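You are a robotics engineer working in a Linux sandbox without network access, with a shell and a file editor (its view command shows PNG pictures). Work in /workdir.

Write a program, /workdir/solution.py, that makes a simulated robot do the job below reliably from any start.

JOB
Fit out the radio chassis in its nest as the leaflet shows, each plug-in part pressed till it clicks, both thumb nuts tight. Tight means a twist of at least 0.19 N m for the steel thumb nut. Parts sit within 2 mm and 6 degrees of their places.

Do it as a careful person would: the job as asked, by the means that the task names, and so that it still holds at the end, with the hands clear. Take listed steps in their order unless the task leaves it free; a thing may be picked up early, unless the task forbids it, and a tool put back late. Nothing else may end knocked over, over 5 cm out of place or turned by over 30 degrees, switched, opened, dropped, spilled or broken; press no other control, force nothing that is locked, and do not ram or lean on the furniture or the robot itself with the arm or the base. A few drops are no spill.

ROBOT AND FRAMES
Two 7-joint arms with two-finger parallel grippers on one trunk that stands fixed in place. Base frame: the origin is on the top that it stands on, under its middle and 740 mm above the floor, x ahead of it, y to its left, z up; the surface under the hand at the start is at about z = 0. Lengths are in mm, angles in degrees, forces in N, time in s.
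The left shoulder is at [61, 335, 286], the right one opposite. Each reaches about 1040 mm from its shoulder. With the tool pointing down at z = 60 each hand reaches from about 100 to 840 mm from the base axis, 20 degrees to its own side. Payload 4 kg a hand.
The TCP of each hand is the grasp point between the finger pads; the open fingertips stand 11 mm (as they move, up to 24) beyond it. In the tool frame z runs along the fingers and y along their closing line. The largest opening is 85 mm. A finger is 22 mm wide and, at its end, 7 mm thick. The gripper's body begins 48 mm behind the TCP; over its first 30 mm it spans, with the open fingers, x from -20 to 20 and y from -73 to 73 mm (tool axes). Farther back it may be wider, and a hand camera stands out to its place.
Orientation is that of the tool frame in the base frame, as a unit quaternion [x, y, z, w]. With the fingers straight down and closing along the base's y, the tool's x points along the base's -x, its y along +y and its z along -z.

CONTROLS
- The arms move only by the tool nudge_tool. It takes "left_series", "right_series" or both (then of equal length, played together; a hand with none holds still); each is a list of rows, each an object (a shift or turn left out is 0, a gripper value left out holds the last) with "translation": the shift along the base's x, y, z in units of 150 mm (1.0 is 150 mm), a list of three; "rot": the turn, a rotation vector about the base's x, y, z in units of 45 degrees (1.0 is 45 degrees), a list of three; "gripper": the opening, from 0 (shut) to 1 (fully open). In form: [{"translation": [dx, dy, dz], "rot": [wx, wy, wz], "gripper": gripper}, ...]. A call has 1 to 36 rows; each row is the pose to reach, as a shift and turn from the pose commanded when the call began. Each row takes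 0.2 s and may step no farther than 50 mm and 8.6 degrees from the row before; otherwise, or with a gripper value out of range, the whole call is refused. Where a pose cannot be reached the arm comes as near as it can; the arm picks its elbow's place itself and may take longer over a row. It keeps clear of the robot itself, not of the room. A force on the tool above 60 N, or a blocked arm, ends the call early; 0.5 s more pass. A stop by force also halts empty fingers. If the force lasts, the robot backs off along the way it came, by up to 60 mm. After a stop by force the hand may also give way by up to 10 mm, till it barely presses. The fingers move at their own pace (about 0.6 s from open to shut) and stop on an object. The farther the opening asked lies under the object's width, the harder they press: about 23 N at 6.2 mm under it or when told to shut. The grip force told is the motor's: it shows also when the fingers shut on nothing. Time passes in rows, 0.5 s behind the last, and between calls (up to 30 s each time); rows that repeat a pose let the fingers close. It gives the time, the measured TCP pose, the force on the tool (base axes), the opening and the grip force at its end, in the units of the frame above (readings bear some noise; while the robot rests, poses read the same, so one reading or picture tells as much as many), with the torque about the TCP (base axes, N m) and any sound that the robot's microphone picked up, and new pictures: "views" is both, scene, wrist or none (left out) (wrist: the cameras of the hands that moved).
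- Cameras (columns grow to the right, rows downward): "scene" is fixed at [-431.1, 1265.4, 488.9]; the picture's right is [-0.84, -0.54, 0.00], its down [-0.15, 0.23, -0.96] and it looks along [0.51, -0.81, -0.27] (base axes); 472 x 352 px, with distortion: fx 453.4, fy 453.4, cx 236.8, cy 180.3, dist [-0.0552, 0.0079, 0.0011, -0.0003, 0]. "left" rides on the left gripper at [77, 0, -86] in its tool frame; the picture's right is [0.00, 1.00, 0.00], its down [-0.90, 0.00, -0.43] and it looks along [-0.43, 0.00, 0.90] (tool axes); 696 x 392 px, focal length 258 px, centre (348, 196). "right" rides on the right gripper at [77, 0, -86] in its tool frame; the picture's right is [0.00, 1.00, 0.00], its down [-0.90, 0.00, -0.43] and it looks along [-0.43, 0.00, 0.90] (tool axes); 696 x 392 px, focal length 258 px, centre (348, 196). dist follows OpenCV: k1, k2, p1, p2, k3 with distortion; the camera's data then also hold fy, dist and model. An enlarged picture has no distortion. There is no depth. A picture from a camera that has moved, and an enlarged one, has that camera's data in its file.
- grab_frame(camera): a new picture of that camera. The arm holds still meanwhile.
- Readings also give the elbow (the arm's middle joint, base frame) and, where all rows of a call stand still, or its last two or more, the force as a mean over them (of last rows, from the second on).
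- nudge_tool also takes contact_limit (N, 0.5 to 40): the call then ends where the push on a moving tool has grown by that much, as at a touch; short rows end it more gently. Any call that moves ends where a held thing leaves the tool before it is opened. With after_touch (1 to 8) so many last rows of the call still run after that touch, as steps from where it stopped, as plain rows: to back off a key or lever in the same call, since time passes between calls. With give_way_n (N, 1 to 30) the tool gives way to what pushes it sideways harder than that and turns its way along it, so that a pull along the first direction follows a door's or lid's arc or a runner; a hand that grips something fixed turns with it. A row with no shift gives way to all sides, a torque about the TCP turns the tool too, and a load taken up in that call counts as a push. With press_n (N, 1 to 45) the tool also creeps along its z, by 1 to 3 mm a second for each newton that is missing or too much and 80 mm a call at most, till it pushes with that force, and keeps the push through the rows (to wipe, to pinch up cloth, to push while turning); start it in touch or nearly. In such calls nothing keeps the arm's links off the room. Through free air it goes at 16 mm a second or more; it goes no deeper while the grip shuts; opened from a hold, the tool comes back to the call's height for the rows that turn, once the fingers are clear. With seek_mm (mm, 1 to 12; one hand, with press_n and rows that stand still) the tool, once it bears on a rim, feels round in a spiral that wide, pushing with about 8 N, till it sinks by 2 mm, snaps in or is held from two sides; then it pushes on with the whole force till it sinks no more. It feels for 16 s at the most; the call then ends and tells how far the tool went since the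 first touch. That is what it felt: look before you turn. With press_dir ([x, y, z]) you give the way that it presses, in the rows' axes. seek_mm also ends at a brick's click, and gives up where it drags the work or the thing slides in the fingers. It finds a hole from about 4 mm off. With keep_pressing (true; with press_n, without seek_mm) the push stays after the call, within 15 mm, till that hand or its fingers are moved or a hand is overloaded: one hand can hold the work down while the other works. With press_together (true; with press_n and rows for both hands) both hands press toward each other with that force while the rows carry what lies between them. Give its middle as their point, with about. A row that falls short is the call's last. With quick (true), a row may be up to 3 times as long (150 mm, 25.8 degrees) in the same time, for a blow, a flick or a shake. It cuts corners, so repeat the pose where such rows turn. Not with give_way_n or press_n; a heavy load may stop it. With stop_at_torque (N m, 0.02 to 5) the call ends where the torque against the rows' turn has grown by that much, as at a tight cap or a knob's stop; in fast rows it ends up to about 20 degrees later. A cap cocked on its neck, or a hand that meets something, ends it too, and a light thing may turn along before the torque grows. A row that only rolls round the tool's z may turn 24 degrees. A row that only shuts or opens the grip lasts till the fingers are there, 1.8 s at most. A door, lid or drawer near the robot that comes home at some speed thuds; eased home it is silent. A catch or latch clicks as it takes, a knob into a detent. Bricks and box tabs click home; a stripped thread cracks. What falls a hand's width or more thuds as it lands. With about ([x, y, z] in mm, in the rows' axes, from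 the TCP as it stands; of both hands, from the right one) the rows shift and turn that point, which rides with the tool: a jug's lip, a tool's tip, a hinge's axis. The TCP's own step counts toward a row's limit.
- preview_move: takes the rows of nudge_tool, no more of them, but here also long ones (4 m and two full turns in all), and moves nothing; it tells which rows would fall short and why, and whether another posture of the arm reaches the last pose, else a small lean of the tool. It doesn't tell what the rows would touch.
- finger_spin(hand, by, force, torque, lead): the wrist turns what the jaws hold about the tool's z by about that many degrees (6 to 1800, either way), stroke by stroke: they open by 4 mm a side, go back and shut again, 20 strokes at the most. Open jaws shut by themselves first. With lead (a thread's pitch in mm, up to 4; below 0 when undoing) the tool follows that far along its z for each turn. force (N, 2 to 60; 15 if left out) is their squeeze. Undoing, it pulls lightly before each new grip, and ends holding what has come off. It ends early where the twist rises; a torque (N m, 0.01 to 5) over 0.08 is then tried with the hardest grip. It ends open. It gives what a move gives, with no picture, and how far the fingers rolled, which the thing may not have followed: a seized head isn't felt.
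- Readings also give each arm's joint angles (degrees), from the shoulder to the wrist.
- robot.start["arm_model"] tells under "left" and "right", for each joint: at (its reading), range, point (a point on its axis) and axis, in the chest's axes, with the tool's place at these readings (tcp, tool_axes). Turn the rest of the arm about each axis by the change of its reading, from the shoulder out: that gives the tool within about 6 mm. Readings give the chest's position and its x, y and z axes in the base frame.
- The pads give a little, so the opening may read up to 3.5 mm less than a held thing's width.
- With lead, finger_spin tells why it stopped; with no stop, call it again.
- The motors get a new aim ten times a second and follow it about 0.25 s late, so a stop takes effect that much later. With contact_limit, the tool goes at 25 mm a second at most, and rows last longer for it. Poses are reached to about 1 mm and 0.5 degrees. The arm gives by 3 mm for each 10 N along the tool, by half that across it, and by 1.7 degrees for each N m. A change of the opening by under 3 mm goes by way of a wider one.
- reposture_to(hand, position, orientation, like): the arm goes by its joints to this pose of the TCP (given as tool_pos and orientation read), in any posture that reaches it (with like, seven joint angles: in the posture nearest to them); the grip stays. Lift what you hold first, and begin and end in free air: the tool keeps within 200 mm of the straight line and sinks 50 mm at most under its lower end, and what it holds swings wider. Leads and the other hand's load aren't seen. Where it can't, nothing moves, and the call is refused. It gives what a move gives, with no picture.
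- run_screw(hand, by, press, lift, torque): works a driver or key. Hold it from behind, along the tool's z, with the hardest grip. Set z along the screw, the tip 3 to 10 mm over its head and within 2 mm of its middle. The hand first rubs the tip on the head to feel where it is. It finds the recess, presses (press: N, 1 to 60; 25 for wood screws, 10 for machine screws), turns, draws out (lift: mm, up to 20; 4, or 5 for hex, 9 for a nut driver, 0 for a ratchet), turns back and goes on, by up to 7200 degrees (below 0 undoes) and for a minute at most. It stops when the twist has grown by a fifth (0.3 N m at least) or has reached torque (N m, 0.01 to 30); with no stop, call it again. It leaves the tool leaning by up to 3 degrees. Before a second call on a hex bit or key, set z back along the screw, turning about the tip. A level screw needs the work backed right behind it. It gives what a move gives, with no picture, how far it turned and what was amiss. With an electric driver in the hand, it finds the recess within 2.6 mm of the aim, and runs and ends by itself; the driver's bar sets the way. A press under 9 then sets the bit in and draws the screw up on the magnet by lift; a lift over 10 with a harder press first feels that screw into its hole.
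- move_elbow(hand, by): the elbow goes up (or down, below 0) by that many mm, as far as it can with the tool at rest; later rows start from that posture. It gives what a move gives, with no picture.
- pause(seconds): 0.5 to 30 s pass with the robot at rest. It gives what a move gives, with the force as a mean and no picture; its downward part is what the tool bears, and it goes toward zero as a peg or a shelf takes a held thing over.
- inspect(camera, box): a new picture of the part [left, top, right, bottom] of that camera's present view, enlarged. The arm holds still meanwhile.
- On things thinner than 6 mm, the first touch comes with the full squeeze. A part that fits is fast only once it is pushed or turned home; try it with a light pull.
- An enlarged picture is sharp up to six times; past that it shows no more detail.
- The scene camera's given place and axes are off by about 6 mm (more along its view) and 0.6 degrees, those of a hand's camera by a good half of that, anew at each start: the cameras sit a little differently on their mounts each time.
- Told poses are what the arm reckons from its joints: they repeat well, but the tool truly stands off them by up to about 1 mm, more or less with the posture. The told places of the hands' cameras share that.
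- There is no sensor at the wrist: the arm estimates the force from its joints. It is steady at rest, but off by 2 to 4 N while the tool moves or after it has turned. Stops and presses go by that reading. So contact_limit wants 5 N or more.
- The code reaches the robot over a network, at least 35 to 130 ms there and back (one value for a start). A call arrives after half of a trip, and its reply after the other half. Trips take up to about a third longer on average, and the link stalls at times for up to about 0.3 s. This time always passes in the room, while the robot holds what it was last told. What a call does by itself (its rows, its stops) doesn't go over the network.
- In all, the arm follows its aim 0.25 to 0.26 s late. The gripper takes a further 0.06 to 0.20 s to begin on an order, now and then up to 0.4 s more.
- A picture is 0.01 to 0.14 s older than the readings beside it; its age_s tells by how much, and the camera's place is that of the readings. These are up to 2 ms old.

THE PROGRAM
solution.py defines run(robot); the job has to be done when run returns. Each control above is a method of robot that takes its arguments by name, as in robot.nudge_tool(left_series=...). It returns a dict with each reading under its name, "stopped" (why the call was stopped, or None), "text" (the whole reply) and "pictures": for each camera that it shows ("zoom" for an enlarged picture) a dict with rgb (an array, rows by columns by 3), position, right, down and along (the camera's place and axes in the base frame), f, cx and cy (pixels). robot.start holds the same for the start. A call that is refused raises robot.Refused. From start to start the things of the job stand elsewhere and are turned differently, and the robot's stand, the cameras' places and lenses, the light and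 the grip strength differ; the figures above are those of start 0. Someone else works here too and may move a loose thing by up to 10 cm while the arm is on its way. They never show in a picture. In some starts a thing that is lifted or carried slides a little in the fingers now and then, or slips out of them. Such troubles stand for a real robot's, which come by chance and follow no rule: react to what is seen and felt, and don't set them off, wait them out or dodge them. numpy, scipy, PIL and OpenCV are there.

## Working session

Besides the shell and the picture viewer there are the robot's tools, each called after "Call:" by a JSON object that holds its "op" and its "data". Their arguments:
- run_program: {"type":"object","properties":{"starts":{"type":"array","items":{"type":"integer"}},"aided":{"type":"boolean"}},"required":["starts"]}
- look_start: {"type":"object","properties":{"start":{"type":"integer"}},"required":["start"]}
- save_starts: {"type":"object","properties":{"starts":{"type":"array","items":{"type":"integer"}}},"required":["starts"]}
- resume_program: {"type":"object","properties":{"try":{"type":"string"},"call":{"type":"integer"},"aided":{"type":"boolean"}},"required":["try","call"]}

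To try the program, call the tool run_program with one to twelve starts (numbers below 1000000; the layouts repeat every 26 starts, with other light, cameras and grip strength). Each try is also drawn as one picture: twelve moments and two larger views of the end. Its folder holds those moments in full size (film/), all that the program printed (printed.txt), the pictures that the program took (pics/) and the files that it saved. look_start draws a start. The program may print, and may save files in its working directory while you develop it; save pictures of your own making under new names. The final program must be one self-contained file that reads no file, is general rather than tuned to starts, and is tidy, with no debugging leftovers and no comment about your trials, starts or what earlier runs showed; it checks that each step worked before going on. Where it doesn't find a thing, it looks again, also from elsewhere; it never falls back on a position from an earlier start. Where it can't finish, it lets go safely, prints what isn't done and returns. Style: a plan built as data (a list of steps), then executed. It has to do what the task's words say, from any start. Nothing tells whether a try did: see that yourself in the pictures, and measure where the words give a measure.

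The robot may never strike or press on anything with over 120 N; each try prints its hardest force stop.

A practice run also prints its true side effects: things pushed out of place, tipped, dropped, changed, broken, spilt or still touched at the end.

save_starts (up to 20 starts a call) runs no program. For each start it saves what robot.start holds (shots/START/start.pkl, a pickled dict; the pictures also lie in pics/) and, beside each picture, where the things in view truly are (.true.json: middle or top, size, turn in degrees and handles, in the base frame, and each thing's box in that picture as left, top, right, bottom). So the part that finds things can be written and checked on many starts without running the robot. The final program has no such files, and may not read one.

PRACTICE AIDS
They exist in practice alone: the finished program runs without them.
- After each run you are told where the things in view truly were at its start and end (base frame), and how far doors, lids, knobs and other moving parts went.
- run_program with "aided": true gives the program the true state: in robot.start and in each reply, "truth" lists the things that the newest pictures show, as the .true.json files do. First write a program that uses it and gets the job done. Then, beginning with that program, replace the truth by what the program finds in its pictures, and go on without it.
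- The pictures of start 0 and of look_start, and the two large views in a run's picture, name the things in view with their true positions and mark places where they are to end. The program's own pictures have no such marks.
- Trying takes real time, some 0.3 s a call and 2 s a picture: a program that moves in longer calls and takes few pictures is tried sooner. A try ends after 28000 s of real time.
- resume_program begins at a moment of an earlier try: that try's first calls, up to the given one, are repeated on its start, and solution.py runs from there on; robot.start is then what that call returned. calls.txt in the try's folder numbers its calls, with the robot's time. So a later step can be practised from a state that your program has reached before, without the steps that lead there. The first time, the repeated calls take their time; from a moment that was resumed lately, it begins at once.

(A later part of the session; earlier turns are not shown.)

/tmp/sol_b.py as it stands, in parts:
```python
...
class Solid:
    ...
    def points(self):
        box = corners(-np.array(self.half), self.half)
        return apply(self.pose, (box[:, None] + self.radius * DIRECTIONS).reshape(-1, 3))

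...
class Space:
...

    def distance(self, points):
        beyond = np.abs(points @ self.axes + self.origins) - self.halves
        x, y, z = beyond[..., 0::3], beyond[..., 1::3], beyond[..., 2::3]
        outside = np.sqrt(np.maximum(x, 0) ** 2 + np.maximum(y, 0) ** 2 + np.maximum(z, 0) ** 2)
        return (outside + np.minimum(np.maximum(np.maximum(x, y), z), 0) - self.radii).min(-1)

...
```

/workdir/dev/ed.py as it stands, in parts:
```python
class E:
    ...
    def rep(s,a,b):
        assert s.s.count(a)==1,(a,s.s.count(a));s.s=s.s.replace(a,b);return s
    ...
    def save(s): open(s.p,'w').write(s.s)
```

```bash
cd /workdir; cat src/i_cell.py
```

```text
# ---------------------------------------------------------------- both arms in the room: moving and looking

SURVEY_HEIGHT = 340.0
POSSIBLE, LIKELY, SURE = 0.3, 0.42, 0.6     # scores for how well a thing shows in a picture
AGREED, ASTRAY = 0.34, 0.47                 # the least scores in views from all round: at rest on the bench, or lying anyhow


class Cell:
    """The robot in its room: brings the arms about safely and keeps track of where things are."""

    def __init__(self, robot):
        self.arms = {side: Arm(robot, side) for side in SHOULDER}
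        self.shunned = []           # the stations that have led to trouble
        self.disturbed = set()      # the kinds of which a thing may have fallen over
        self.mistaken = []          # the kinds and places that a closer look has ruled out
        self.last_place = None      # where a thing was last lost
        self.hints = []             # the scores, kinds and places of things that were seen too faintly since then
        self.chassis = None
        self.chassis_views = []     # how the chassis looked with nothing but the board in it
        views = [self.start_view(name, picture) for name, picture in robot.start["pictures"].items()]
        silhouettes = [view.silhouette() for view in views]
        bench = true_up(silhouettes, BENCH, find_bench(views))
        self.room = Room(bench, true_up(silhouettes, LEAFLET, find_leaflet(views, bench)))
        grid = [(x, y, 0) for x in range(-380, 381, 20) for y in range(-580, 581, 20)]
        cells = apply(bench, grid)
        near = np.min([np.linalg.norm((cells - shoulder)[:, :2], axis=1) for shoulder in SHOULDER.values()], 0) < 850
        self.cells = cells[near & (Space(self.room.uprights()).distance(cells + 10 * Z) > 0)]
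        self.seen_bare = np.zeros(len(self.cells), bool)
        self.outlooks = [(side, pose, self.covered_from(pose)) for side, pose in self.outlook_poses()
                         if joints_for(side, pose) is not None]
        self.silhouettes = []       # the wide views by which the bench and the leaflet are placed

    def start_view(self, name, picture):
        view = View(picture)
        if name in self.arms:
            self.arms[name].hide_fingers(view)
        self.hide_robot(view, name)
        bench = bench_tint(view)
        if name in self.arms:
            self.arms[name].bench = bench
        return view.compare(bench)

    def hide_robot(self, view, camera):
        for side, arm in self.arms.items():
            for solid in ball_solids(arm.balls()[:ARM_BALLS if side == camera else None]):
                view.hide(solid.points(), 8)
        for solid in TRUNK:
            view.hide(np.maximum(solid.points(), [-np.inf, -np.inf, 0]), 5)

    def other(self, arm):
        return next(other for other in self.arms.values() if other is not arm)

    # moving

    def travel(self, station):
        """Brings an arm to the first pose of a station; if the robot refuses, by other ways with more room."""
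        arm = self.arms[station.side]
        for berth, margin in ((50, 15), (100, 25), (200, 30)):
            try:
                self.follow(arm, self.clear_way(arm, station, berth, margin)[:-1])
                arm.swing(station.poses[0], station.joints[0])
                return arm
            except Blocked as trouble:
                note("travel trouble", berth, trouble)  # dev
                if arm.stopped or berth == 200:
                    raise

    @contextlib.contextmanager
    def working_at(self, station):
        """Travels to a station, and shuns it from then on if the arm is blocked on the way or there."""
        try:
            yield self.travel(station)
        except Blocked:
            self.shunned.append(station)
            raise

    def clear_way(self, arm, station, berth, margin):
        """Postures that lead to a station, after the other arm has made that much room."""
        other, solids = self.other(arm), self.room.solids(without=arm.load)
        way = route(arm, station.joints[0], Space(solids), margin)
        if way is not None:
            track = np.vstack([sweep(a, b)[::2] for a, b in zip([arm.joints, *way], way)] + [station.joints])
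            self.give_way(other, body_balls(arm.side, track, arm.carrying()).reshape(-1, 4), berth)
            way = route(arm, station.joints[0], Space(solids + ball_solids(other.balls(), 10)), margin)
        if way is None:
            raise Blocked("there is no free way for the arm")
        return way

    @staticmethod
    def follow(arm, way):
        for joints in way:
            arm.swing(links(arm.side, joints)[2][0], joints)

    def give_way(self, arm, needed, berth):
        """Takes an idle arm to a posture on its own side, that far or more from some balls, unless it is there already."""
        hand = arm.carrying()

        def room_left(joints):
            balls = body_balls(arm.side, joints, hand)[0]
            return (cdist(balls[:, :3], needed[:, :3]) - balls[:, 3:] - needed[:, 3]).min()

        def worth(joints):
            tool = links(arm.side, joints)[2][0, :3, 3]
            aside = min(500, np.linalg.norm((tool - self.room.bench[:3, 3])[:2])) + 0.3 * tool[2]
            return min(berth + 40, room_left(joints)) + 0.1 * aside - 0.1 * np.abs(joints - arm.joints).max()

        now = room_left(arm.joints)
        if now > berth:
            return
        space = Space(self.room.solids() + ball_solids(self.other(arm).balls(), 10))
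        places = [joints for joints in waypoints(arm.side, {np.clip(arm.joints[6], -100, 100)})
                  if -125 < joints[0] < 50 and links(arm.side, joints)[2][0, 2, 3] > 200 and room_left(joints) > now + 8
                  and space.clearance(body_balls(arm.side, joints, hand)).min() > 15]
        for joints in sorted(places, key=worth, reverse=True)[:4]:
            way = route(arm, joints, space)
            if way is not None:
                return self.follow(arm, way)

    # looking

    def glance(self, arm, points=None):
        """A view with its tints, in which the robot is marked as of no use."""
        view = arm.picture(points)
        self.hide_robot(view, arm.side)
        return view.compare(arm.bench)

    def look(self, arm, points=None, without=None):
        """A view in which the robot, the leaflet and the known things but one are marked as of no use."""
        view = self.glance(arm, points)
        if points is None and arm.pose[2, 3] > 250 and len(self.silhouettes) < 14:
            self.silhouettes.append(view.silhouette())
            self.room.bench = true_up(self.silhouettes, BENCH, self.room.bench)
            self.room.leaflet = true_up(self.silhouettes, LEAFLET, self.room.leaflet)
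        view.hide(apply(self.room.leaflet, np.vstack([LEAFLET_SHEET, LEAFLET_SHEET[:2] * [1, -1, 0]])), 4)
        for thing in self.room.things:
            if thing is not without:
                self.hide_thing(view, thing)
        if without and not without.fitted:
            view.hidden[view.cover(apply(without.pose, without.kind.outer()), 3) > 0] = 0
            arm.hide_fingers(view)
        return view

    @staticmethod
    def hide_thing(view, thing):
        for block in thing.kind.blocks:
            view.hide(block_solid(thing.pose, *block).points(), 3)

    @staticmethod
    def outlook_poses():
        for side, azimuth, reach, roll in itertools.product(SHOULDER, range(-120, 121, 20), (260, 380, 500, 610), (0, 80, -80, 160, -160)):
            yield side, upright_tool(side, *apply(at(*SHOULDER[side][:2], SURVEY_HEIGHT, azimuth), reach * X), roll)

    def covered_from(self, pose):
        """Which cells of the bench the camera would show well from a tool pose."""
        camera = pose @ CAMERA
        local = apply(inverse(camera), self.cells)
        pixels = PICTURE / 2 + FOCAL_LENGTH * local[:, :2] / np.maximum(local[:, 2:], 1)
        covered = ((pixels > 25) & (pixels < [670, 220])).all(1) & steep(camera[:3, 3], self.cells)
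        covered[covered] = Space(self.room.uprights()).in_sight(camera[:3, 3], self.cells[covered] + 20 * Z)
        return covered

    def missing(self, kinds):
        """Those of a list of kinds, which may repeat, that are not among the known things."""
        known = [thing.kind for thing in self.room.things]
        return [kind for kind in dict.fromkeys(kinds) if known.count(kind) < kinds.count(kind)]

    def loose(self, kind=None):
        return [thing for thing in self.room.things if not thing.fitted and kind in (None, thing.kind)]

    def lose(self, thing):
        """Forgets where a thing is."""
        self.room.things.remove(thing)
        self.disturbed.add(thing.kind)
        self.last_place, self.hints = thing.pose[:3, 3], []

    def ups_of(self, kind):
        return kind.ups if kind in self.disturbed else (Z,)

    def locate(self, kind):
        """The loose things of a kind, looked for and examined as far as needed; one that has gone astray comes first."""
        thorough = False
        for _ in range(8):
            if not self.survey([part for part in PARTS if part is kind], self.last_place) and not thorough:
                thorough = True
                if not self.seek_astray(kind):
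                    self.mistaken, self.room.things = [], [thing for thing in self.room.things if thing.fitted]
                    self.survey(PARTS)
            if all([self.examine(thing) for thing in self.loose(kind) if thing.certainty < SURE]):
                break
        if not self.loose(kind):
            raise Failure(f"the {kind.name} is nowhere to be seen")
        return [thing for thing in self.loose(kind) if thing.astray] or self.loose(kind)

    def survey(self, kinds, around=None, spread=150.0):
        """Looks over the bench, first round a place if one is given; tells whether things of all these kinds are then known."""
        interest = np.ones(len(self.cells))
        if around is not None:
            interest = 0.01 + np.exp(-0.5 * (np.linalg.norm((self.cells - around)[:, :2], axis=1) / spread) ** 2)
        outlooks = list(self.outlooks)
        for _ in range(14):
            if not self.missing(kinds):
                break
            station, covered = self.best_outlook(outlooks, interest)
            try:
                arm = self.travel(station)
            except Trouble:
                continue
            arm.rest()
            interest *= np.where(self.scan(arm), 0.01, np.where(covered, 0.4, 1))
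        return not self.missing(kinds)

    def best_outlook(self, outlooks, interest):
        """Takes the most telling outlook that can be reached off the list."""
        def worth(outlook):
            side, pose, covered = outlook
            return interest[covered].sum() / (1 + np.abs(joints_for(side, pose) - self.arms[side].joints).max() / 400)

        space = Space(self.room.solids())
        outlooks.sort(key=worth)
        while outlooks:
            side, pose, covered = outlooks.pop()
            station = station_for(side, [pose], hand_balls(self.arms[side].opening), space)
            if station and station.cost < 8:
                return station, covered
        raise Trouble("there is no place left to look from")

    def sought(self):
        """The kinds that an unknown patch may be: at first the chassis, then those that are not all fitted."""
        fitted = [thing.kind for thing in self.room.things if thing.fitted]
        return [kind for kind in dict.fromkeys(PARTS) if fitted.count(kind) < PARTS.count(kind)] if fitted else self.missing([CHASSIS])

    def scan(self, arm):
        """Looks closely at each unknown patch in view; gives the cells that are then accounted for."""
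        view = self.look(arm)
        within, unclear = bench_layer(view, self.room.bench), np.zeros_like(view.hidden)
        while (blob := next(iter(blobs(view, within & (unclear == 0))), None)) is not None:
            pixels = np.argwhere(blob)[:, ::-1]
            whole = ((pixels > 3) & (pixels < PICTURE - 4)).all()
            thing = None
            if whole and steep(view.eye, view.on_plane(pixels.mean(0), 0), 50) and any(could_be(view, kind, pixels) for kind in self.sought()):
                thing = self.identify(arm, view, blob)
            if thing and self.admit(thing):
                self.hide_thing(view, thing)
            else:
                unclear |= cv2.dilate(blob.astype(np.uint8), np.ones((3, 3)))
        pixels = view.project(self.cells)
        plain = cv2.erode((within & view.bare & (view.hidden == 0)).astype(np.uint8), np.ones((15, 15)))
        bare = view.shows(pixels) & (view.read(plain, pixels) > 0)
        self.seen_bare |= bare
        note("scan", [kind.name[:8] for kind in self.missing(PARTS)])  # dev
        return (Space(self.room.solids()[3:]).distance(self.cells + 5 * Z) < 0) | bare & steep(view.eye, self.cells)

    def identify(self, arm, view, blob):
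        """The thing that a patch shows in an enlarged picture, or None."""
        pixels = np.argwhere(blob)[:, ::-1]
        room = 14 * view.scale(view.on_plane(pixels.mean(0), 0))
        close = self.look(arm, view.on_plane(corners(pixels.min(0) - room, pixels.max(0) + room), 0))
        layer = view.read(cv2.dilate(blob.astype(np.uint8), np.ones((5, 5))), view.project(close.on_plane(close.pixels(), 0))) > 0
        results = [(*recognise(close, kind, layer, up), kind) for kind in self.sought() for up in self.ups_of(kind)]
        results = [(score * shown(close, kind, pose) ** 3, pose, kind) for score, pose, kind in results if score and not any(
            kind is other and np.linalg.norm(kind.middle(pose) - place) < 15 for other, place in self.mistaken)]
        self.hints += [(score, kind, kind.middle(pose)) for score, pose, kind in results if score > 0.05]
        score, pose, kind = best_of(results + [(0.0, None, None)])
        note("identify", view.on_plane(pixels.mean(0), 10), [(k.name[:8], round(s, 2)) for s, _, k in sorted(results, key=lambda r: -r[0])[:4] if s > 0.02])  # dev
        keep("blob", (close, layer, [(s, p, k.name) for s, p, k in results]))  # dev
        if kind is CHASSIS or kind in self.disturbed:
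            return Thing(kind, pose, min(score, 0.9 * SURE)) if score > POSSIBLE else None
        return Thing(kind, pose, score) if score > LIKELY else None

    def admit(self, thing):
        """Adds a thing to the room; if there would be too many of its kind, it has to outdo the least certain one."""
        if not self.missing([CHASSIS, *PARTS]).count(thing.kind):
            rival = min(self.loose(thing.kind), key=lambda other: other.certainty)
            if rival.certainty >= thing.certainty:
                return False
            self.room.things.remove(rival)
        self.room.things.append(thing)
        return True

    def views_round(self, arms, middle, height, take_view):
        """Views of a point from four sides, with the tool at about that height, by further arms if one gets too few."""
        views = []
        for arm in arms:
            for roll in sorted((-135, -45, 45, 135), reverse=bool(arm.joints[6] > 0)):
                if station := self.viewpoint(arm.side, middle, height, roll):
                    with contextlib.suppress(Trouble):
                        self.travel(station).grip(85)
                        views.append(take_view(arm))
            if len(views) >= 3:
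                break
        return views

    def viewpoint(self, side, middle, height, roll):
        """A station from which the camera sees a point, as nearly from over it as there is room for; or None."""
        space, sight, steps = Space(self.room.solids()), Space(self.room.uprights()), np.linspace(-0.35, 0.35, 5) * height
        shifts = sorted(itertools.product(steps, steps, (height, height + 50)), key=np.linalg.norm)
        leans = [pose_of(turn=lean * at(yaw=yaw)[:3, 0]) for lean in (15, 30) for yaw in range(0, 360, 45)]
        options = [(np.eye(4), shift) for shift in shifts] + [(lean, shift) for lean in leans for shift in shifts[:3]]
        poses = (at(*middle) @ lean @ shifted(upright_tool(side, *middle * [1, 1, 0] + shift, roll) @ at(-10), -middle)
                 for lean, shift in options)
        stations = (station_for(side, [pose], hand_balls(85), space) for pose in poses
                    if sight.in_sight((pose @ CAMERA)[:3, 3], middle[None]).all())
        return next((station for station in stations if station and station.cost < 10), None)

    def arms_for(self, point):
        """Both arms, first the one that works more easily at a point."""
        return sorted(self.arms.values(), key=lambda arm: abs(np.linalg.norm(point - SHOULDER[arm.side]) - 500))

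    def examine(self, thing):
        """Makes sure of what a thing is and which way up it lies; forgets it if it is something else."""
        kind, middle, views = thing.kind, thing.kind.middle(thing.pose), []
        if len(kind.ups) > 1:
            views = self.views_round(self.arms_for(middle), middle, 75, lambda arm: self.look(arm, apply(thing.pose, kind.outer(8)), thing))
        quality, pose = study(views, kind, middle, self.ups_of(kind)) if views else (1.0, thing.pose)
        note("examine", kind.name, len(views), "views", quality, pose is not None and (kind.up_at(pose), kind.middle(pose)), "was", kind.up_at(thing.pose), middle)  # dev
        keep("study", (views, kind.name, thing.pose, pose))  # dev
        if quality < AGREED and kind in self.disturbed:
            quality, pose = study_astray(views, kind, middle + 4 * Z, self.taken_room(thing))
            thing.astray, quality = True, quality * (quality > ASTRAY)
            note("examine astray", quality, kind.middle(pose), tilt_of(pose))  # dev
        if quality < AGREED:
            self.room.things.remove(thing)
            self.mistaken.append((kind, middle))
            return False
        thing.pose, thing.certainty = pose, 1.0
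        return True

    def taken_room(self, without=None):
        """The space in which a fallen thing cannot lie."""
        return Space(self.room.solids()[:1] + self.room.blocks(without, sockets=False))

    def chassis_round(self):
        """Views of the chassis and its nest from all round."""
        frame = self.chassis.pose[:3, 3] + corners((-140, -140, 0), (140, 140, 65))
        return self.views_round(self.arms_for(frame.mean(0)), frame.mean(0), 170, lambda arm: self.glance(arm, frame))

    def seek_astray(self, kind):
        """Looks for a thing in the chassis, and where it was seen faintly on the bench; tells whether it is found."""
        views, space = self.chassis_round(), self.taken_room()
        places = list(stray_places(views, self.chassis_views, kind, self.chassis.pose[:3, 3], space)[:6]) if views else []
        keep("wide", (views, self.chassis_views, kind.name, self.chassis.pose[:3, 3], [(t.kind.name, t.pose, t.fitted) for t in self.room.things], self.room.bench, self.room.leaflet))  # dev
        hints = [place + 4 * Z for _, other, place in sorted(self.hints, key=lambda hint: -hint[0]) if other is kind]
        for place in places + spread_out(hints, 20)[:4]:
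            close = self.views_round(self.arms_for(place), place, place[2] + 75, lambda arm: self.peer(arm, place, max(kind.size) / 2 + 14))
            score, pose = study_astray(close, kind, place, space) if len(close) > 1 else (0.0, None)
            note("ASTRAY", kind.name, place, score, pose is not None and (kind.middle(pose), kind.up_at(pose), tilt_of(pose)))  # dev
            keep("close", (close, kind.name, place, pose))  # dev
            if score > ASTRAY:
                self.room.things.append(Thing(kind, pose, astray=True))
                return True
        return False

    def peer(self, arm, point, radius):
        """A close view of a point, in which the known things that stand before it are marked as of no use."""
        view = self.glance(arm, point + radius * corners(-np.ones(3), np.ones(3)))
        for solid in self.room.blocks():
            if solid.lies_before(point, view.eye):
                view.hide(solid.points(), 0.5)
        return view

    def calibrate(self, arm, chassis):
        """Finds how the camera sits on the hand, and the chassis's exact place, from views of it from all round."""
        frame = apply(chassis.pose, CHASSIS.outer(8))
        views = self.views_round([arm], frame.mean(0), 170, lambda _: self.look(arm, frame, chassis))
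        if len(views) < 3:
            raise Trouble("the chassis cannot be seen from enough sides")

        def fit_from(start):
            def place(x, view):
                return view.pose @ inverse(view.told @ pose_of(start + x[3:6], x[6:9])) @ chassis.pose @ at(x[0], x[1], 0, x[2])

            x, quality = fit(views, CHASSIS.shape, place, (10, 10, 3, 4, 4, 6, 0.5, 0.5, 0.5), (16, 12, 8, 8, 6, 4, 3, 2, 1.5, 1, 0.6, 0.4))
            note("calibrate", start, x, quality)  # dev
            return quality, pose_of(start + x[3:6], x[6:9]), chassis.pose @ at(x[0], x[1], 0, x[2])

        quality, mount, pose = best_of(fit_from(z * Z) for z in (0, -6, 6))
        if quality < 0.65:
            raise Trouble("the chassis does not show clearly")
        for view in views:
            view.pose = view.told @ mount
        arm.mount, self.silhouettes = mount, []
        chassis.pose = arm.chassis = max((pose, pose @ at(yaw=180)), key=lambda pose: redness(views, apply(pose, RED_PIN)))
        note("chassis", chassis.pose[:3, 3], yaw_of(chassis.pose), [redness(views, apply(p, RED_PIN)) for p in (pose, pose @ at(yaw=180))])  # dev
```

```bash
cd /workdir; cat src/j_job.py
```

```text
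# ---------------------------------------------------------------- the job

NUDGES = [(0, 0), (0, 0), (1.3, 0), (-1.3, 0), (0, 1), (0, -1)]     # where to try if a part does not go in
NUT_RISE = 6.6          # a nut rests this far over its seat before it is turned
NUT_GRIP_RISE = 3.0     # fingers that turn it stay this much higher than on a seated nut, clear of the bridge


class Job(Cell):
    """Carries out the steps of the plan."""

    def __init__(self, robot):
        super().__init__(robot)
        self.board_place = None     # where the board has come to lie, in the chassis's frame
        self.nut_height = None      # how far the nut that is being turned stands over its seat

    def persist(self, action, tries):
        """Repeats an action till it gives a result; after a trouble the hands are freed first."""
        reason = "it takes too many moves"
        for _ in range(tries):
            try:
                if result := action():
                    return result
            except Failure:
                raise
            except Exception as trouble:
                note("TROUBLE", trouble, "" if isinstance(trouble, Trouble) else "BUG " + traceback.format_exc())  # dev
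                reason = str(trouble)
                self.free_hands()
        raise Failure(reason)

    def prepare(self):
        """Finds the chassis, trues up both cameras on it, and looks for the parts."""
        self.room.things.clear()
        if not self.survey([CHASSIS], self.room.bench[:3, 3], 100):
            raise Trouble("the chassis is nowhere to be seen")
        self.chassis = self.room.things[0]
        self.chassis.fitted = True
        for arm in sorted(self.arms.values(), key=lambda arm: gap(arm.pose, self.chassis.pose)[0]):
            self.calibrate(arm, self.chassis)
        self.survey(PARTS)
        keep("room", (self.room.bench, self.room.leaflet, [(t.kind.name, t.pose) for t in self.room.things], self.cells, self.seen_bare))  # dev
        return True

    def do(self, step):
        """Brings a part into its place, and then makes sure that it holds there."""
        insert, secure = {"lay": (self.lay, self.check_laid), "plug": (self.plug, self.press_home),
                          "screw": (self.start_nut, self.tighten)}[step.action]
        arm, thing, tool = self.persist(lambda: self.bring(step, insert), 14)
        self.persist(lambda: secure(arm, thing, tool), 6)
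        if step.kind is BOARD:
            self.chassis_views = self.chassis_round()

    def bring(self, step, insert):
        """Moves a part once; if that is into its place, gives the arm, the part and the tool's pose there."""
        goal = self.chassis.pose @ at(*step.place)
        transfer = cheapest(self.planner(thing).plan(goal, step.action == "screw", self.free_spots(thing))
                            for thing in self.locate(step.kind))
        if transfer is IMPOSSIBLE:
            for thing in self.loose(step.kind):
                self.lose(thing)
            raise Trouble(f"the {step.kind.name} is out of reach")
        note("STEP", step.title, transfer.take.side, "pitch", round(tilt_of(transfer.take.poses[0])), round(tilt_of(transfer.leave.poses[0])), "cost", round(transfer.cost), "final", transfer.final, transfer.thing.pose[:3, 3], step.kind.up_at(transfer.thing.pose))  # dev
        with self.working_at(transfer.take) as arm:
            self.take(arm, transfer)
        with self.working_at(transfer.leave):
            if not transfer.final:
                return self.set_down(arm, transfer.goal)
            insert(arm, inverse(self.chassis.pose) @ transfer.goal)
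        return arm, transfer.thing, transfer.thing.pose @ inverse(arm.held)

    def planner(self, thing):
        return Planner(self.room, thing, self.shunned, {side: arm.joints for side, arm in self.arms.items()})

    def free_spots(self, thing):
        """Places on the bench with room for a thing and the fingers, spread out, those near the chassis first."""
        needed = np.hypot(*thing.kind.size[:2]) / 2 + 25
        taken = self.cells[~self.seen_bare & (np.linalg.norm(self.cells - thing.pose[:3, 3], axis=1) > needed - 15)]
        free = ((cdist(self.cells, taken).min(1, initial=np.inf) > needed - 5) & on_bench(self.room.bench, self.cells, needed + 20)
                & (Space(self.room.solids(without=thing)[1:]).distance(self.cells + 5 * Z) > needed))
        return spread_out(sorted(self.cells[free], key=lambda cell: np.linalg.norm(cell - self.chassis.pose[:3, 3])), 70)[:20]

    # taking and putting down

    def take(self, arm, transfer):
        """Grips a thing where a close look shows it, and lifts it."""
        thing, kind, grasp = transfer.thing, transfer.thing.kind, transfer.grasp
        thing.pose = transfer.start
        arm.grip(grasp.width + grasp.play)
        view = self.look(arm, apply(thing.pose, kind.outer(10)), without=thing)
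        if thing.astray:
            pose, score = refine([view], kind.fallen_shape or kind.shape, thing.pose, (0.7, 0.7, 0.7, 1, 1, 1), (2, 1.4, 1, 0.6))
        else:
            score, pose = find_again(view, kind, thing.pose)
        note("hover", kind.name, score, filled(view, kind, pose), (pose - thing.pose)[:3, 3], gap(pose, thing.pose)[1])  # dev
        keep("hover", (view, kind.name, thing.pose, pose))  # dev
        if score < POSSIBLE:
            self.abandon(transfer, "is no longer where it was")
        moved, thing.pose, tool = max(gap(pose, thing.pose)), pose, pose @ grasp.pose
        if moved > 8:
            thing.certainty = min(score, SURE)
            raise Trouble(f"the {kind.name} has been moved")
        arm.move(way_in(tool))
        if arm.feel(tool, 7, 3):
            self.abandon(transfer, "leaves no room for the fingers")
        arm.grip(0)
        if abs(arm.opening - grasp.width) > 2.5:
            arm.grip(max(arm.opening + 6, grasp.width + grasp.play))
            self.abandon(transfer, "was not between the fingers")
        miss = inverse(arm.pose) @ tool
        arm.load, arm.held = thing, pose_of(miss[:3, 3] * [1, 0, 1], turn_of(miss) * Y) @ inverse(grasp.pose)
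        arm.least_opening = max(0.5 * arm.opening, arm.opening - 4)
        if thing.astray or tilt_of(tool) > 12:
            arm.rise(50 if thing.astray else 22)
        arm.shift(shifted(arm.commanded, (transfer.take.poses[3] - transfer.take.poses[2])[:3, 3] - (arm.commanded - tool)[2, 3] * Z), 25)

    def abandon(self, transfer, reason):
        self.shunned.append(transfer.take)
        self.lose(transfer.thing)
        raise Trouble(f"the {transfer.thing.kind.name} {reason}")

    @staticmethod
    def let_go(arm, pose, fitted):
        """Opens the fingers, bearing down a little so that they do not lift the thing, and draws them off."""
        thing, arm.load = arm.load, None
        thing.pose, thing.fitted, thing.astray = pose, fitted, False
        arm.shift(shifted(arm.commanded, (arm.pose[2, 3] - arm.commanded[2, 3] - 1.0 * fitted) * Z), 25, arm.opening + 6)
        arm.rise(max(35, CARRY_HEIGHT - pose[2, 3]))

    def set_down(self, arm, goal):
        """Stands the load on the bench."""
        thing, tool = arm.load, goal @ inverse(arm.held)
        arm.move(shifted(tool, 38 * Z))
        if not arm.feel(shifted(tool, 9 * Z), 6, 4):
            arm.feel(shifted(tool, -5 * Z), 6, 1.5)
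        height = (arm.pose @ arm.held)[2, 3] - goal[2, 3]
        note("set down", height)  # dev
        if height > 9:
            self.seen_bare &= np.linalg.norm(self.cells - goal[:3, 3], axis=1) > 30
            raise Blocked("something is in the way on the bench")
        if thing.astray or not is_upright(thing.pose) or height > 1.5:
            self.disturbed.add(thing.kind)
            thing.certainty = LIKELY
        self.let_go(arm, goal, False)

    def free_hands(self):
        """Raises the hands; a load goes back to where it was taken from, or to a free spot."""
        for arm in sorted(self.arms.values(), key=lambda arm: arm.load is not None):
            for _ in range(6):
                    arm.rest()
                    if arm.dropped:
                        thing, arm.load = arm.load, None
                        thing.pose = arm.pose @ arm.held
                        self.lose(thing)
                    arm.rise(max(3, 135 - arm.pose[2, 3]))
                    if arm.load:
                        self.put_back(arm)
                    break

    def put_back(self, arm):
        thing, grasp = arm.load, Grasp(inverse(arm.held), arm.opening, arm.load.kind.up_at(arm.load.pose))
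        planner = self.planner(thing)
        rests = [at(*spot[:2], 0, yaw) @ thing.kind.resting(grasp.up) for spot in self.free_spots(thing)[:8] for yaw in range(0, 360, 45)]
        leaves = [(rest, planner.leaving(arm.side, rest, grasp)) for rest in (rests if thing.astray else [thing.pose, *rests])]
        transfer = cheapest(Transfer(leave.cost + 10 * (rest is not thing.pose), goal=rest, leave=leave) for rest, leave in leaves if leave)
        if transfer is IMPOSSIBLE:
            raise Trouble("there is no place to put the part down")
        with self.working_at(transfer.leave):
            self.set_down(arm, transfer.goal)

    # fitting

    @staticmethod
    def lower(arm, seat, tool, force, step, firm=True):
        """Goes down toward a tool pose till it meets that force; gives the load's height over its seat."""
        (arm.feel if firm else arm.push)(tool, force, step)
        return (arm.pose @ arm.held)[2, 3] - seat[2, 3]

    def plug(self, arm, place):
        """Presses the load into its socket, till it clicks or the fingers can press no harder."""
        kind = arm.load.kind
        arm.move(shifted(arm.chassis @ place @ inverse(arm.held), 35 * Z))
        view = arm.picture(apply(arm.pose @ arm.held, kind.outer(25)))
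        for thing in self.room.things:
            if thing.fitted and thing.kind not in (BOARD, CHASSIS):
                view.hide(apply(thing.pose, thing.kind.outer()), 1)
        view.hide(apply(arm.pose @ arm.held, kind.outer()), 1.5)
        board, quality = refine([view], BOARD.shape, arm.chassis @ self.board_place, (0.7, 0.7, 0.3, 0.1, 0.1, 0.2), (1.5, 1, 0.6, 0.4))
        note("board", (inverse(arm.chassis @ self.board_place) @ board)[:3, 3], quality)  # dev
        seat = board @ at(z=-BOARD_LEVEL) @ place
        for nudge in NUDGES:
            tool = seat @ at(*nudge) @ inverse(arm.held)
            arm.move(shifted(tool, (kind.rim + 2.5) * Z), 12)
            arm.sounds.clear()
            heights = []
            for force in (9, 14, 19, 23):
                heights.append(self.lower(arm, seat, shifted(tool, -9 * Z), force, 1, force < 10) - kind.rim)
                note("plug", nudge, force, round(heights[-1] + kind.rim, 1), (inverse(seat) @ arm.pose @ arm.held)[:2, 3], arm.sounds)  # dev
                if arm.clicked or force > 20 and heights[0] < -1.1 and heights[-1] < -2.5:
                    if arm.clicked and heights[-1] + kind.rim > 1:
                        arm.feel(shifted(tool, -9 * Z), 12, 1)
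                    return self.let_go(arm, seat, True)
                if force > 10 and heights[-1] > max(-2.0, heights[-2] - 0.7):
                    break
        raise Trouble(f"the {kind.name} does not go into its socket")

    @staticmethod
    def height_seen(arm, thing, guesses):
        """How far a part stands over its seat, by a close look."""
        view, shape = arm.picture(apply(thing.pose, thing.kind.outer(10))), thing.kind.shape.above(-1 if thing.kind is BRIDGE else thing.kind.rim + 3)
        quality, pose = best_of(refine([view], shape, shifted(thing.pose, z * Z), (0.3, 0.3, 2, 0.01, 0.01, 0.3), (2, 1.4, 1, 0.6, 0.4))[::-1]
                                for z in guesses)
        note("seated", thing.kind.name, pose[2, 3] - thing.pose[2, 3], quality, arm.sounds)  # dev
        keep("seated", (view, thing.kind.name, thing.pose))  # dev
        return pose[2, 3] - thing.pose[2, 3]

    def press_home(self, arm, thing, tool):
        """Unless a part has clicked and shows right down in its socket, presses on its top with the shut fingers."""
        if self.height_seen(arm, thing, (0, 4.5)) < 2 and arm.clicked:
            return True
        lowest = np.array([-10 * np.sign(round(tool[2, 0], 1)), 0, fingertip(0)])
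        touch = shifted(tool, apply(thing.pose, thing.kind.size[2] * Z) - apply(tool, lowest))
        arm.grip(0)
        arm.move(shifted(touch, 12 * Z))
        for force in (12, 18, 24, 32):
            arm.push(shifted(touch, -14 * Z), force, 1)
            height = arm.pose[2, 3] - touch[2, 3]
            note("PRESS", force, height, arm.sounds)  # dev
            if arm.clicked and height < 1.5:
                break
        arm.rise(60)
        if not arm.clicked or height > 1.5:
            raise Trouble(f"the {thing.kind.name} does not click into its socket")
        return True

    def thread_on(self, arm, place, rest, slack):
        """Lowers the load over the studs till it rests at about that height over its place; gives its seat."""
        seat = arm.chassis @ place
        above = STUD_TOP + 3 - seat[2, 3]
        arm.move(shifted(seat @ inverse(arm.held), (above + 5) * Z))
        for nudge in NUDGES:
            tool = seat @ at(*nudge) @ inverse(arm.held)
            arm.move(shifted(tool, above * Z), 12)
            for level, force, step in ((max(rest + 2, above - 10), 6, 1.5), (rest + 2, 7, 3), (rest - 5, 7, 1.5)):
                height = self.lower(arm, seat, shifted(tool, level * Z), force, step)
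                if arm.stopped:
                    break
            note("thread on", nudge, round(height, 1), (inverse(seat) @ arm.pose @ arm.held)[:2, 3])  # dev
            if height < rest + slack:
                return seat
        raise Trouble(f"the {arm.load.kind.name} does not go over the studs")

    def lay(self, arm, place):
        self.let_go(arm, self.thread_on(arm, place, 0, 4), True)

    def check_laid(self, arm, thing, tool):
        """Makes sure that a part lies right down, and notes exactly where the board lies."""
        if thing.kind is BOARD:
            view = arm.picture(apply(thing.pose, BOARD.outer(4)))
            pose, quality = refine([view], BOARD.shape, thing.pose, (1, 1, 3, 1, 1, 1), (2, 1.4, 1, 0.6, 0.4))
            place = inverse(arm.chassis) @ pose
            note("board seated", place[:3, 3], turn_of(place), quality)  # dev
            self.board_place, height = at(*place[:2, 3], BOARD_LEVEL, yaw_of(place)), place[2, 3] - BOARD_LEVEL
        else:
            height = self.height_seen(arm, thing, (0, 4.5))
        if height > 2.5:
            raise Trouble(f"the {thing.kind.name} does not lie right down")
        return True

    def start_nut(self, arm, place):
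        arm.load.pose = self.thread_on(arm, place, NUT_RISE, 2.5)
        arm.load.fitted, arm.load, self.nut_height = True, None, NUT_RISE

    def spin(self, arm, thing, tool, by, torque):
        """Turns a nut by up to that angle; tells whether it is then right down, and has held against that torque."""
        level = max(self.nut_height, NUT_GRIP_RISE)
        grip = shifted(swung(tool, tool[:3, 3], yaw_of(arm.pose) - yaw_of(tool)), level * Z)
        if arm.pose[2, 3] > grip[2, 3] + 15:
            arm.move(shifted(grip, 15 * Z))
        arm.feel(grip, 8, 2)
        lead = float(np.clip((level - NUT_GRIP_RISE) * 360 / by, 0.01, 1))
        reply = arm.call("finger_spin", hand=arm.side, by=by, force=15, torque=torque, lead=lead)
        arm.aim = arm.reading
        note("spun", arm.pose[:3, 3] - tool[:3, 3], [l for l in reply["text"].split("\n") if not l.startswith(("left", "right", "chest", "t:"))])  # dev
        if arm.opening < NUT.size[0] + 5:
            arm.grip(NUT.size[0] + 9)
        self.nut_height = np.clip(self.height_seen(arm, thing, (0, 3, 6)), 0, NUT_RISE)
        return "torque asked" in reply["text"] and self.nut_height < 1.5

    def tighten(self, arm, thing, tool):
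        """Turns a nut down till the twist rises, then tries it with a twist well over what counts as tight."""
        if not any(self.spin(arm, thing, tool, 720, 0.22) for _ in range(7)):
            raise Trouble("the thumb nut does not go down")
        if not any(self.spin(arm, thing, tool, 120, torque) for torque in (0.3, 0.26, 0.22)):
            raise Trouble("the thumb nut does not get tight")
        arm.rise(40)
        return True


def run(robot):
    """Works through the plan; if a step cannot be done, lets go safely and tells what is left."""
    job, left = None, list(PLAN)
    try:
        job = Job(robot)
        job.persist(job.prepare, 3)
        while left:
            job.do(left[0])
            left.pop(0)
    except Exception as reason:
        note("END", traceback.format_exc())  # dev
        print(f"Stopped: {reason}. Not done: " + "; ".join(step.title for step in left))
    if job:
        job.free_hands()
    if not left:
        print("All parts are fitted and both thumb nuts are tight.")
```

```bash
cd /workdir/dev; cat ed.py | head -30; cd ..; python3 - <<'E'
import sys; sys.path.insert(0,'dev')
from ed import E
E('src/e_body.py').rep('''    def distance(self, points):
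        beyond''','''    def distance(self, points):
        if points.size > 3000:
            batches = np.array_split(points.reshape(-1, 3), 1 + points.size // 2700)
            return np.concatenate([self.distance(batch) for batch in batches]).reshape(points.shape[:-1])
        beyond''').save()
E
./build.sh plain_run; cp solution.py /tmp/sol_b.py; cd dev; (time SRC=/tmp/sol_b.py /usr/bin/time -v python3 blind.py 030_start160 2>&1 | tail -30 | grep -E "Maximum res|fitted|Stopped|robot time|Elapsed") 2>&1 | tail
```

```text
class E:
    def __init__(s,path): s.p='/workdir/'+path;s.s=open(s.p).read()
    def rep(s,a,b):
        assert s.s.count(a)==1,(a,s.s.count(a));s.s=s.s.replace(a,b);return s
    def span(s,a,b,new):
        i=s.s.index(a);j=s.s.index(b,i) if b else len(s.s);s.s=s.s[:i]+new+s.s[j:];return s
    def save(s): open(s.p,'w').write(s.s)

real	0m0.006s
user	0m0.003s
sys	0m0.003s
```

```bash
cd /workdir/dev; cat blind.py | tail -30; (time SRC=/tmp/sol_b.py python3 blind.py 030_start160 2>&1 | tail -8)
```

```text
    def hide(s,*a): pass
Cell.look=lambda *a,**k:V();Arm.picture=lambda *a:V()
find_again=lambda v,k,p:(1,p);filled=lambda *a:1;refine=lambda v,s,p,*a:(p,1);keep=lambda *a:None
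Job.height_seen=staticmethod(lambda arm,t,g:(t.real.pose-t.pose)[2,3])
def floor(s,th):
    p=(inverse(s.ch)@th.pose)[:3,3]
    for st in PLAN:
        if st.kind is th.kind and np.hypot(*(p-st.place)[:2])<1.2: return st.place[2]+(6.6 if st.kind is NUT else 0)
    return th.pose[2,3]-apply(th.pose,th.kind.hull)[:,2].min()
Mock.floor=floor
nudge=Mock.nudge_tool
def nudge_tool(s,**k):
    h='left' if 'left_series' in k else 'right';r=nudge(s,**k)
    if k[h+'_series'][0].get('gripper')==0:
        T=s.T[h];th=min(s.things[1:],key=lambda t:np.linalg.norm(apply(t.pose,np.r_[t.kind.blocks[-1][:2],np.mean(t.kind.blocks[-1][4:])])-apply(T,15*Z)))
        x,y,l,w,lo,hi=th.kind.blocks[-1];s.w[h]=w if th.kind.round else np.ptp(apply(inverse(T)@th.pose,corners((x-l/2,y-w/2,lo),(x+l/2,y+w/2,hi)))[:,1]);s.held[h]=th,inverse(T)@th.pose;r=s.reply()
    return r
Mock.nudge_tool=nudge_tool
_ex=explore
def explore(n,f):
    t=time.time();r=_ex(n,f);note('EXPLORE',n[0].round(),n[1].round(),r is not None,round(time.time()-t,1));return r
for a in sys.argv[1:]:
    d=f'/tmp/blind_{a}';os.system(f'rm -rf {d}; mkdir -p {d}')
    r=pickle.load(open(glob.glob(f'/workdir/runs/{a}/*room.pkl')[0],'rb'));r=r if len(r)>2 else r[0];m=M[0]=Mock(int(a.split('start')[1])%26,r[2]);m.B,m.L=r[0],r[1]
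    if os.environ.get('FALL'):
        rng=np.random.default_rng(int(os.environ['FALL']))
        for t in m.things[1:]:
            if len(t.kind.ups)>1:
                up=t.kind.ups[rng.integers(1,len(t.kind.ups))];t.pose=at(*t.pose[:2,3],0,rng.uniform(0,360))@t.kind.resting(up)
    CAP=1e9;os.chdir(d);print('==',a);run(m);m.report()
== 030_start160
All parts are fitted and both thumb nuts are tight.
robot time 1313.090226210079 real 28 cpu 40 MB 143
not in place: []
real	0m28.825s
user	0m39.855s
sys	0m0.126s
```

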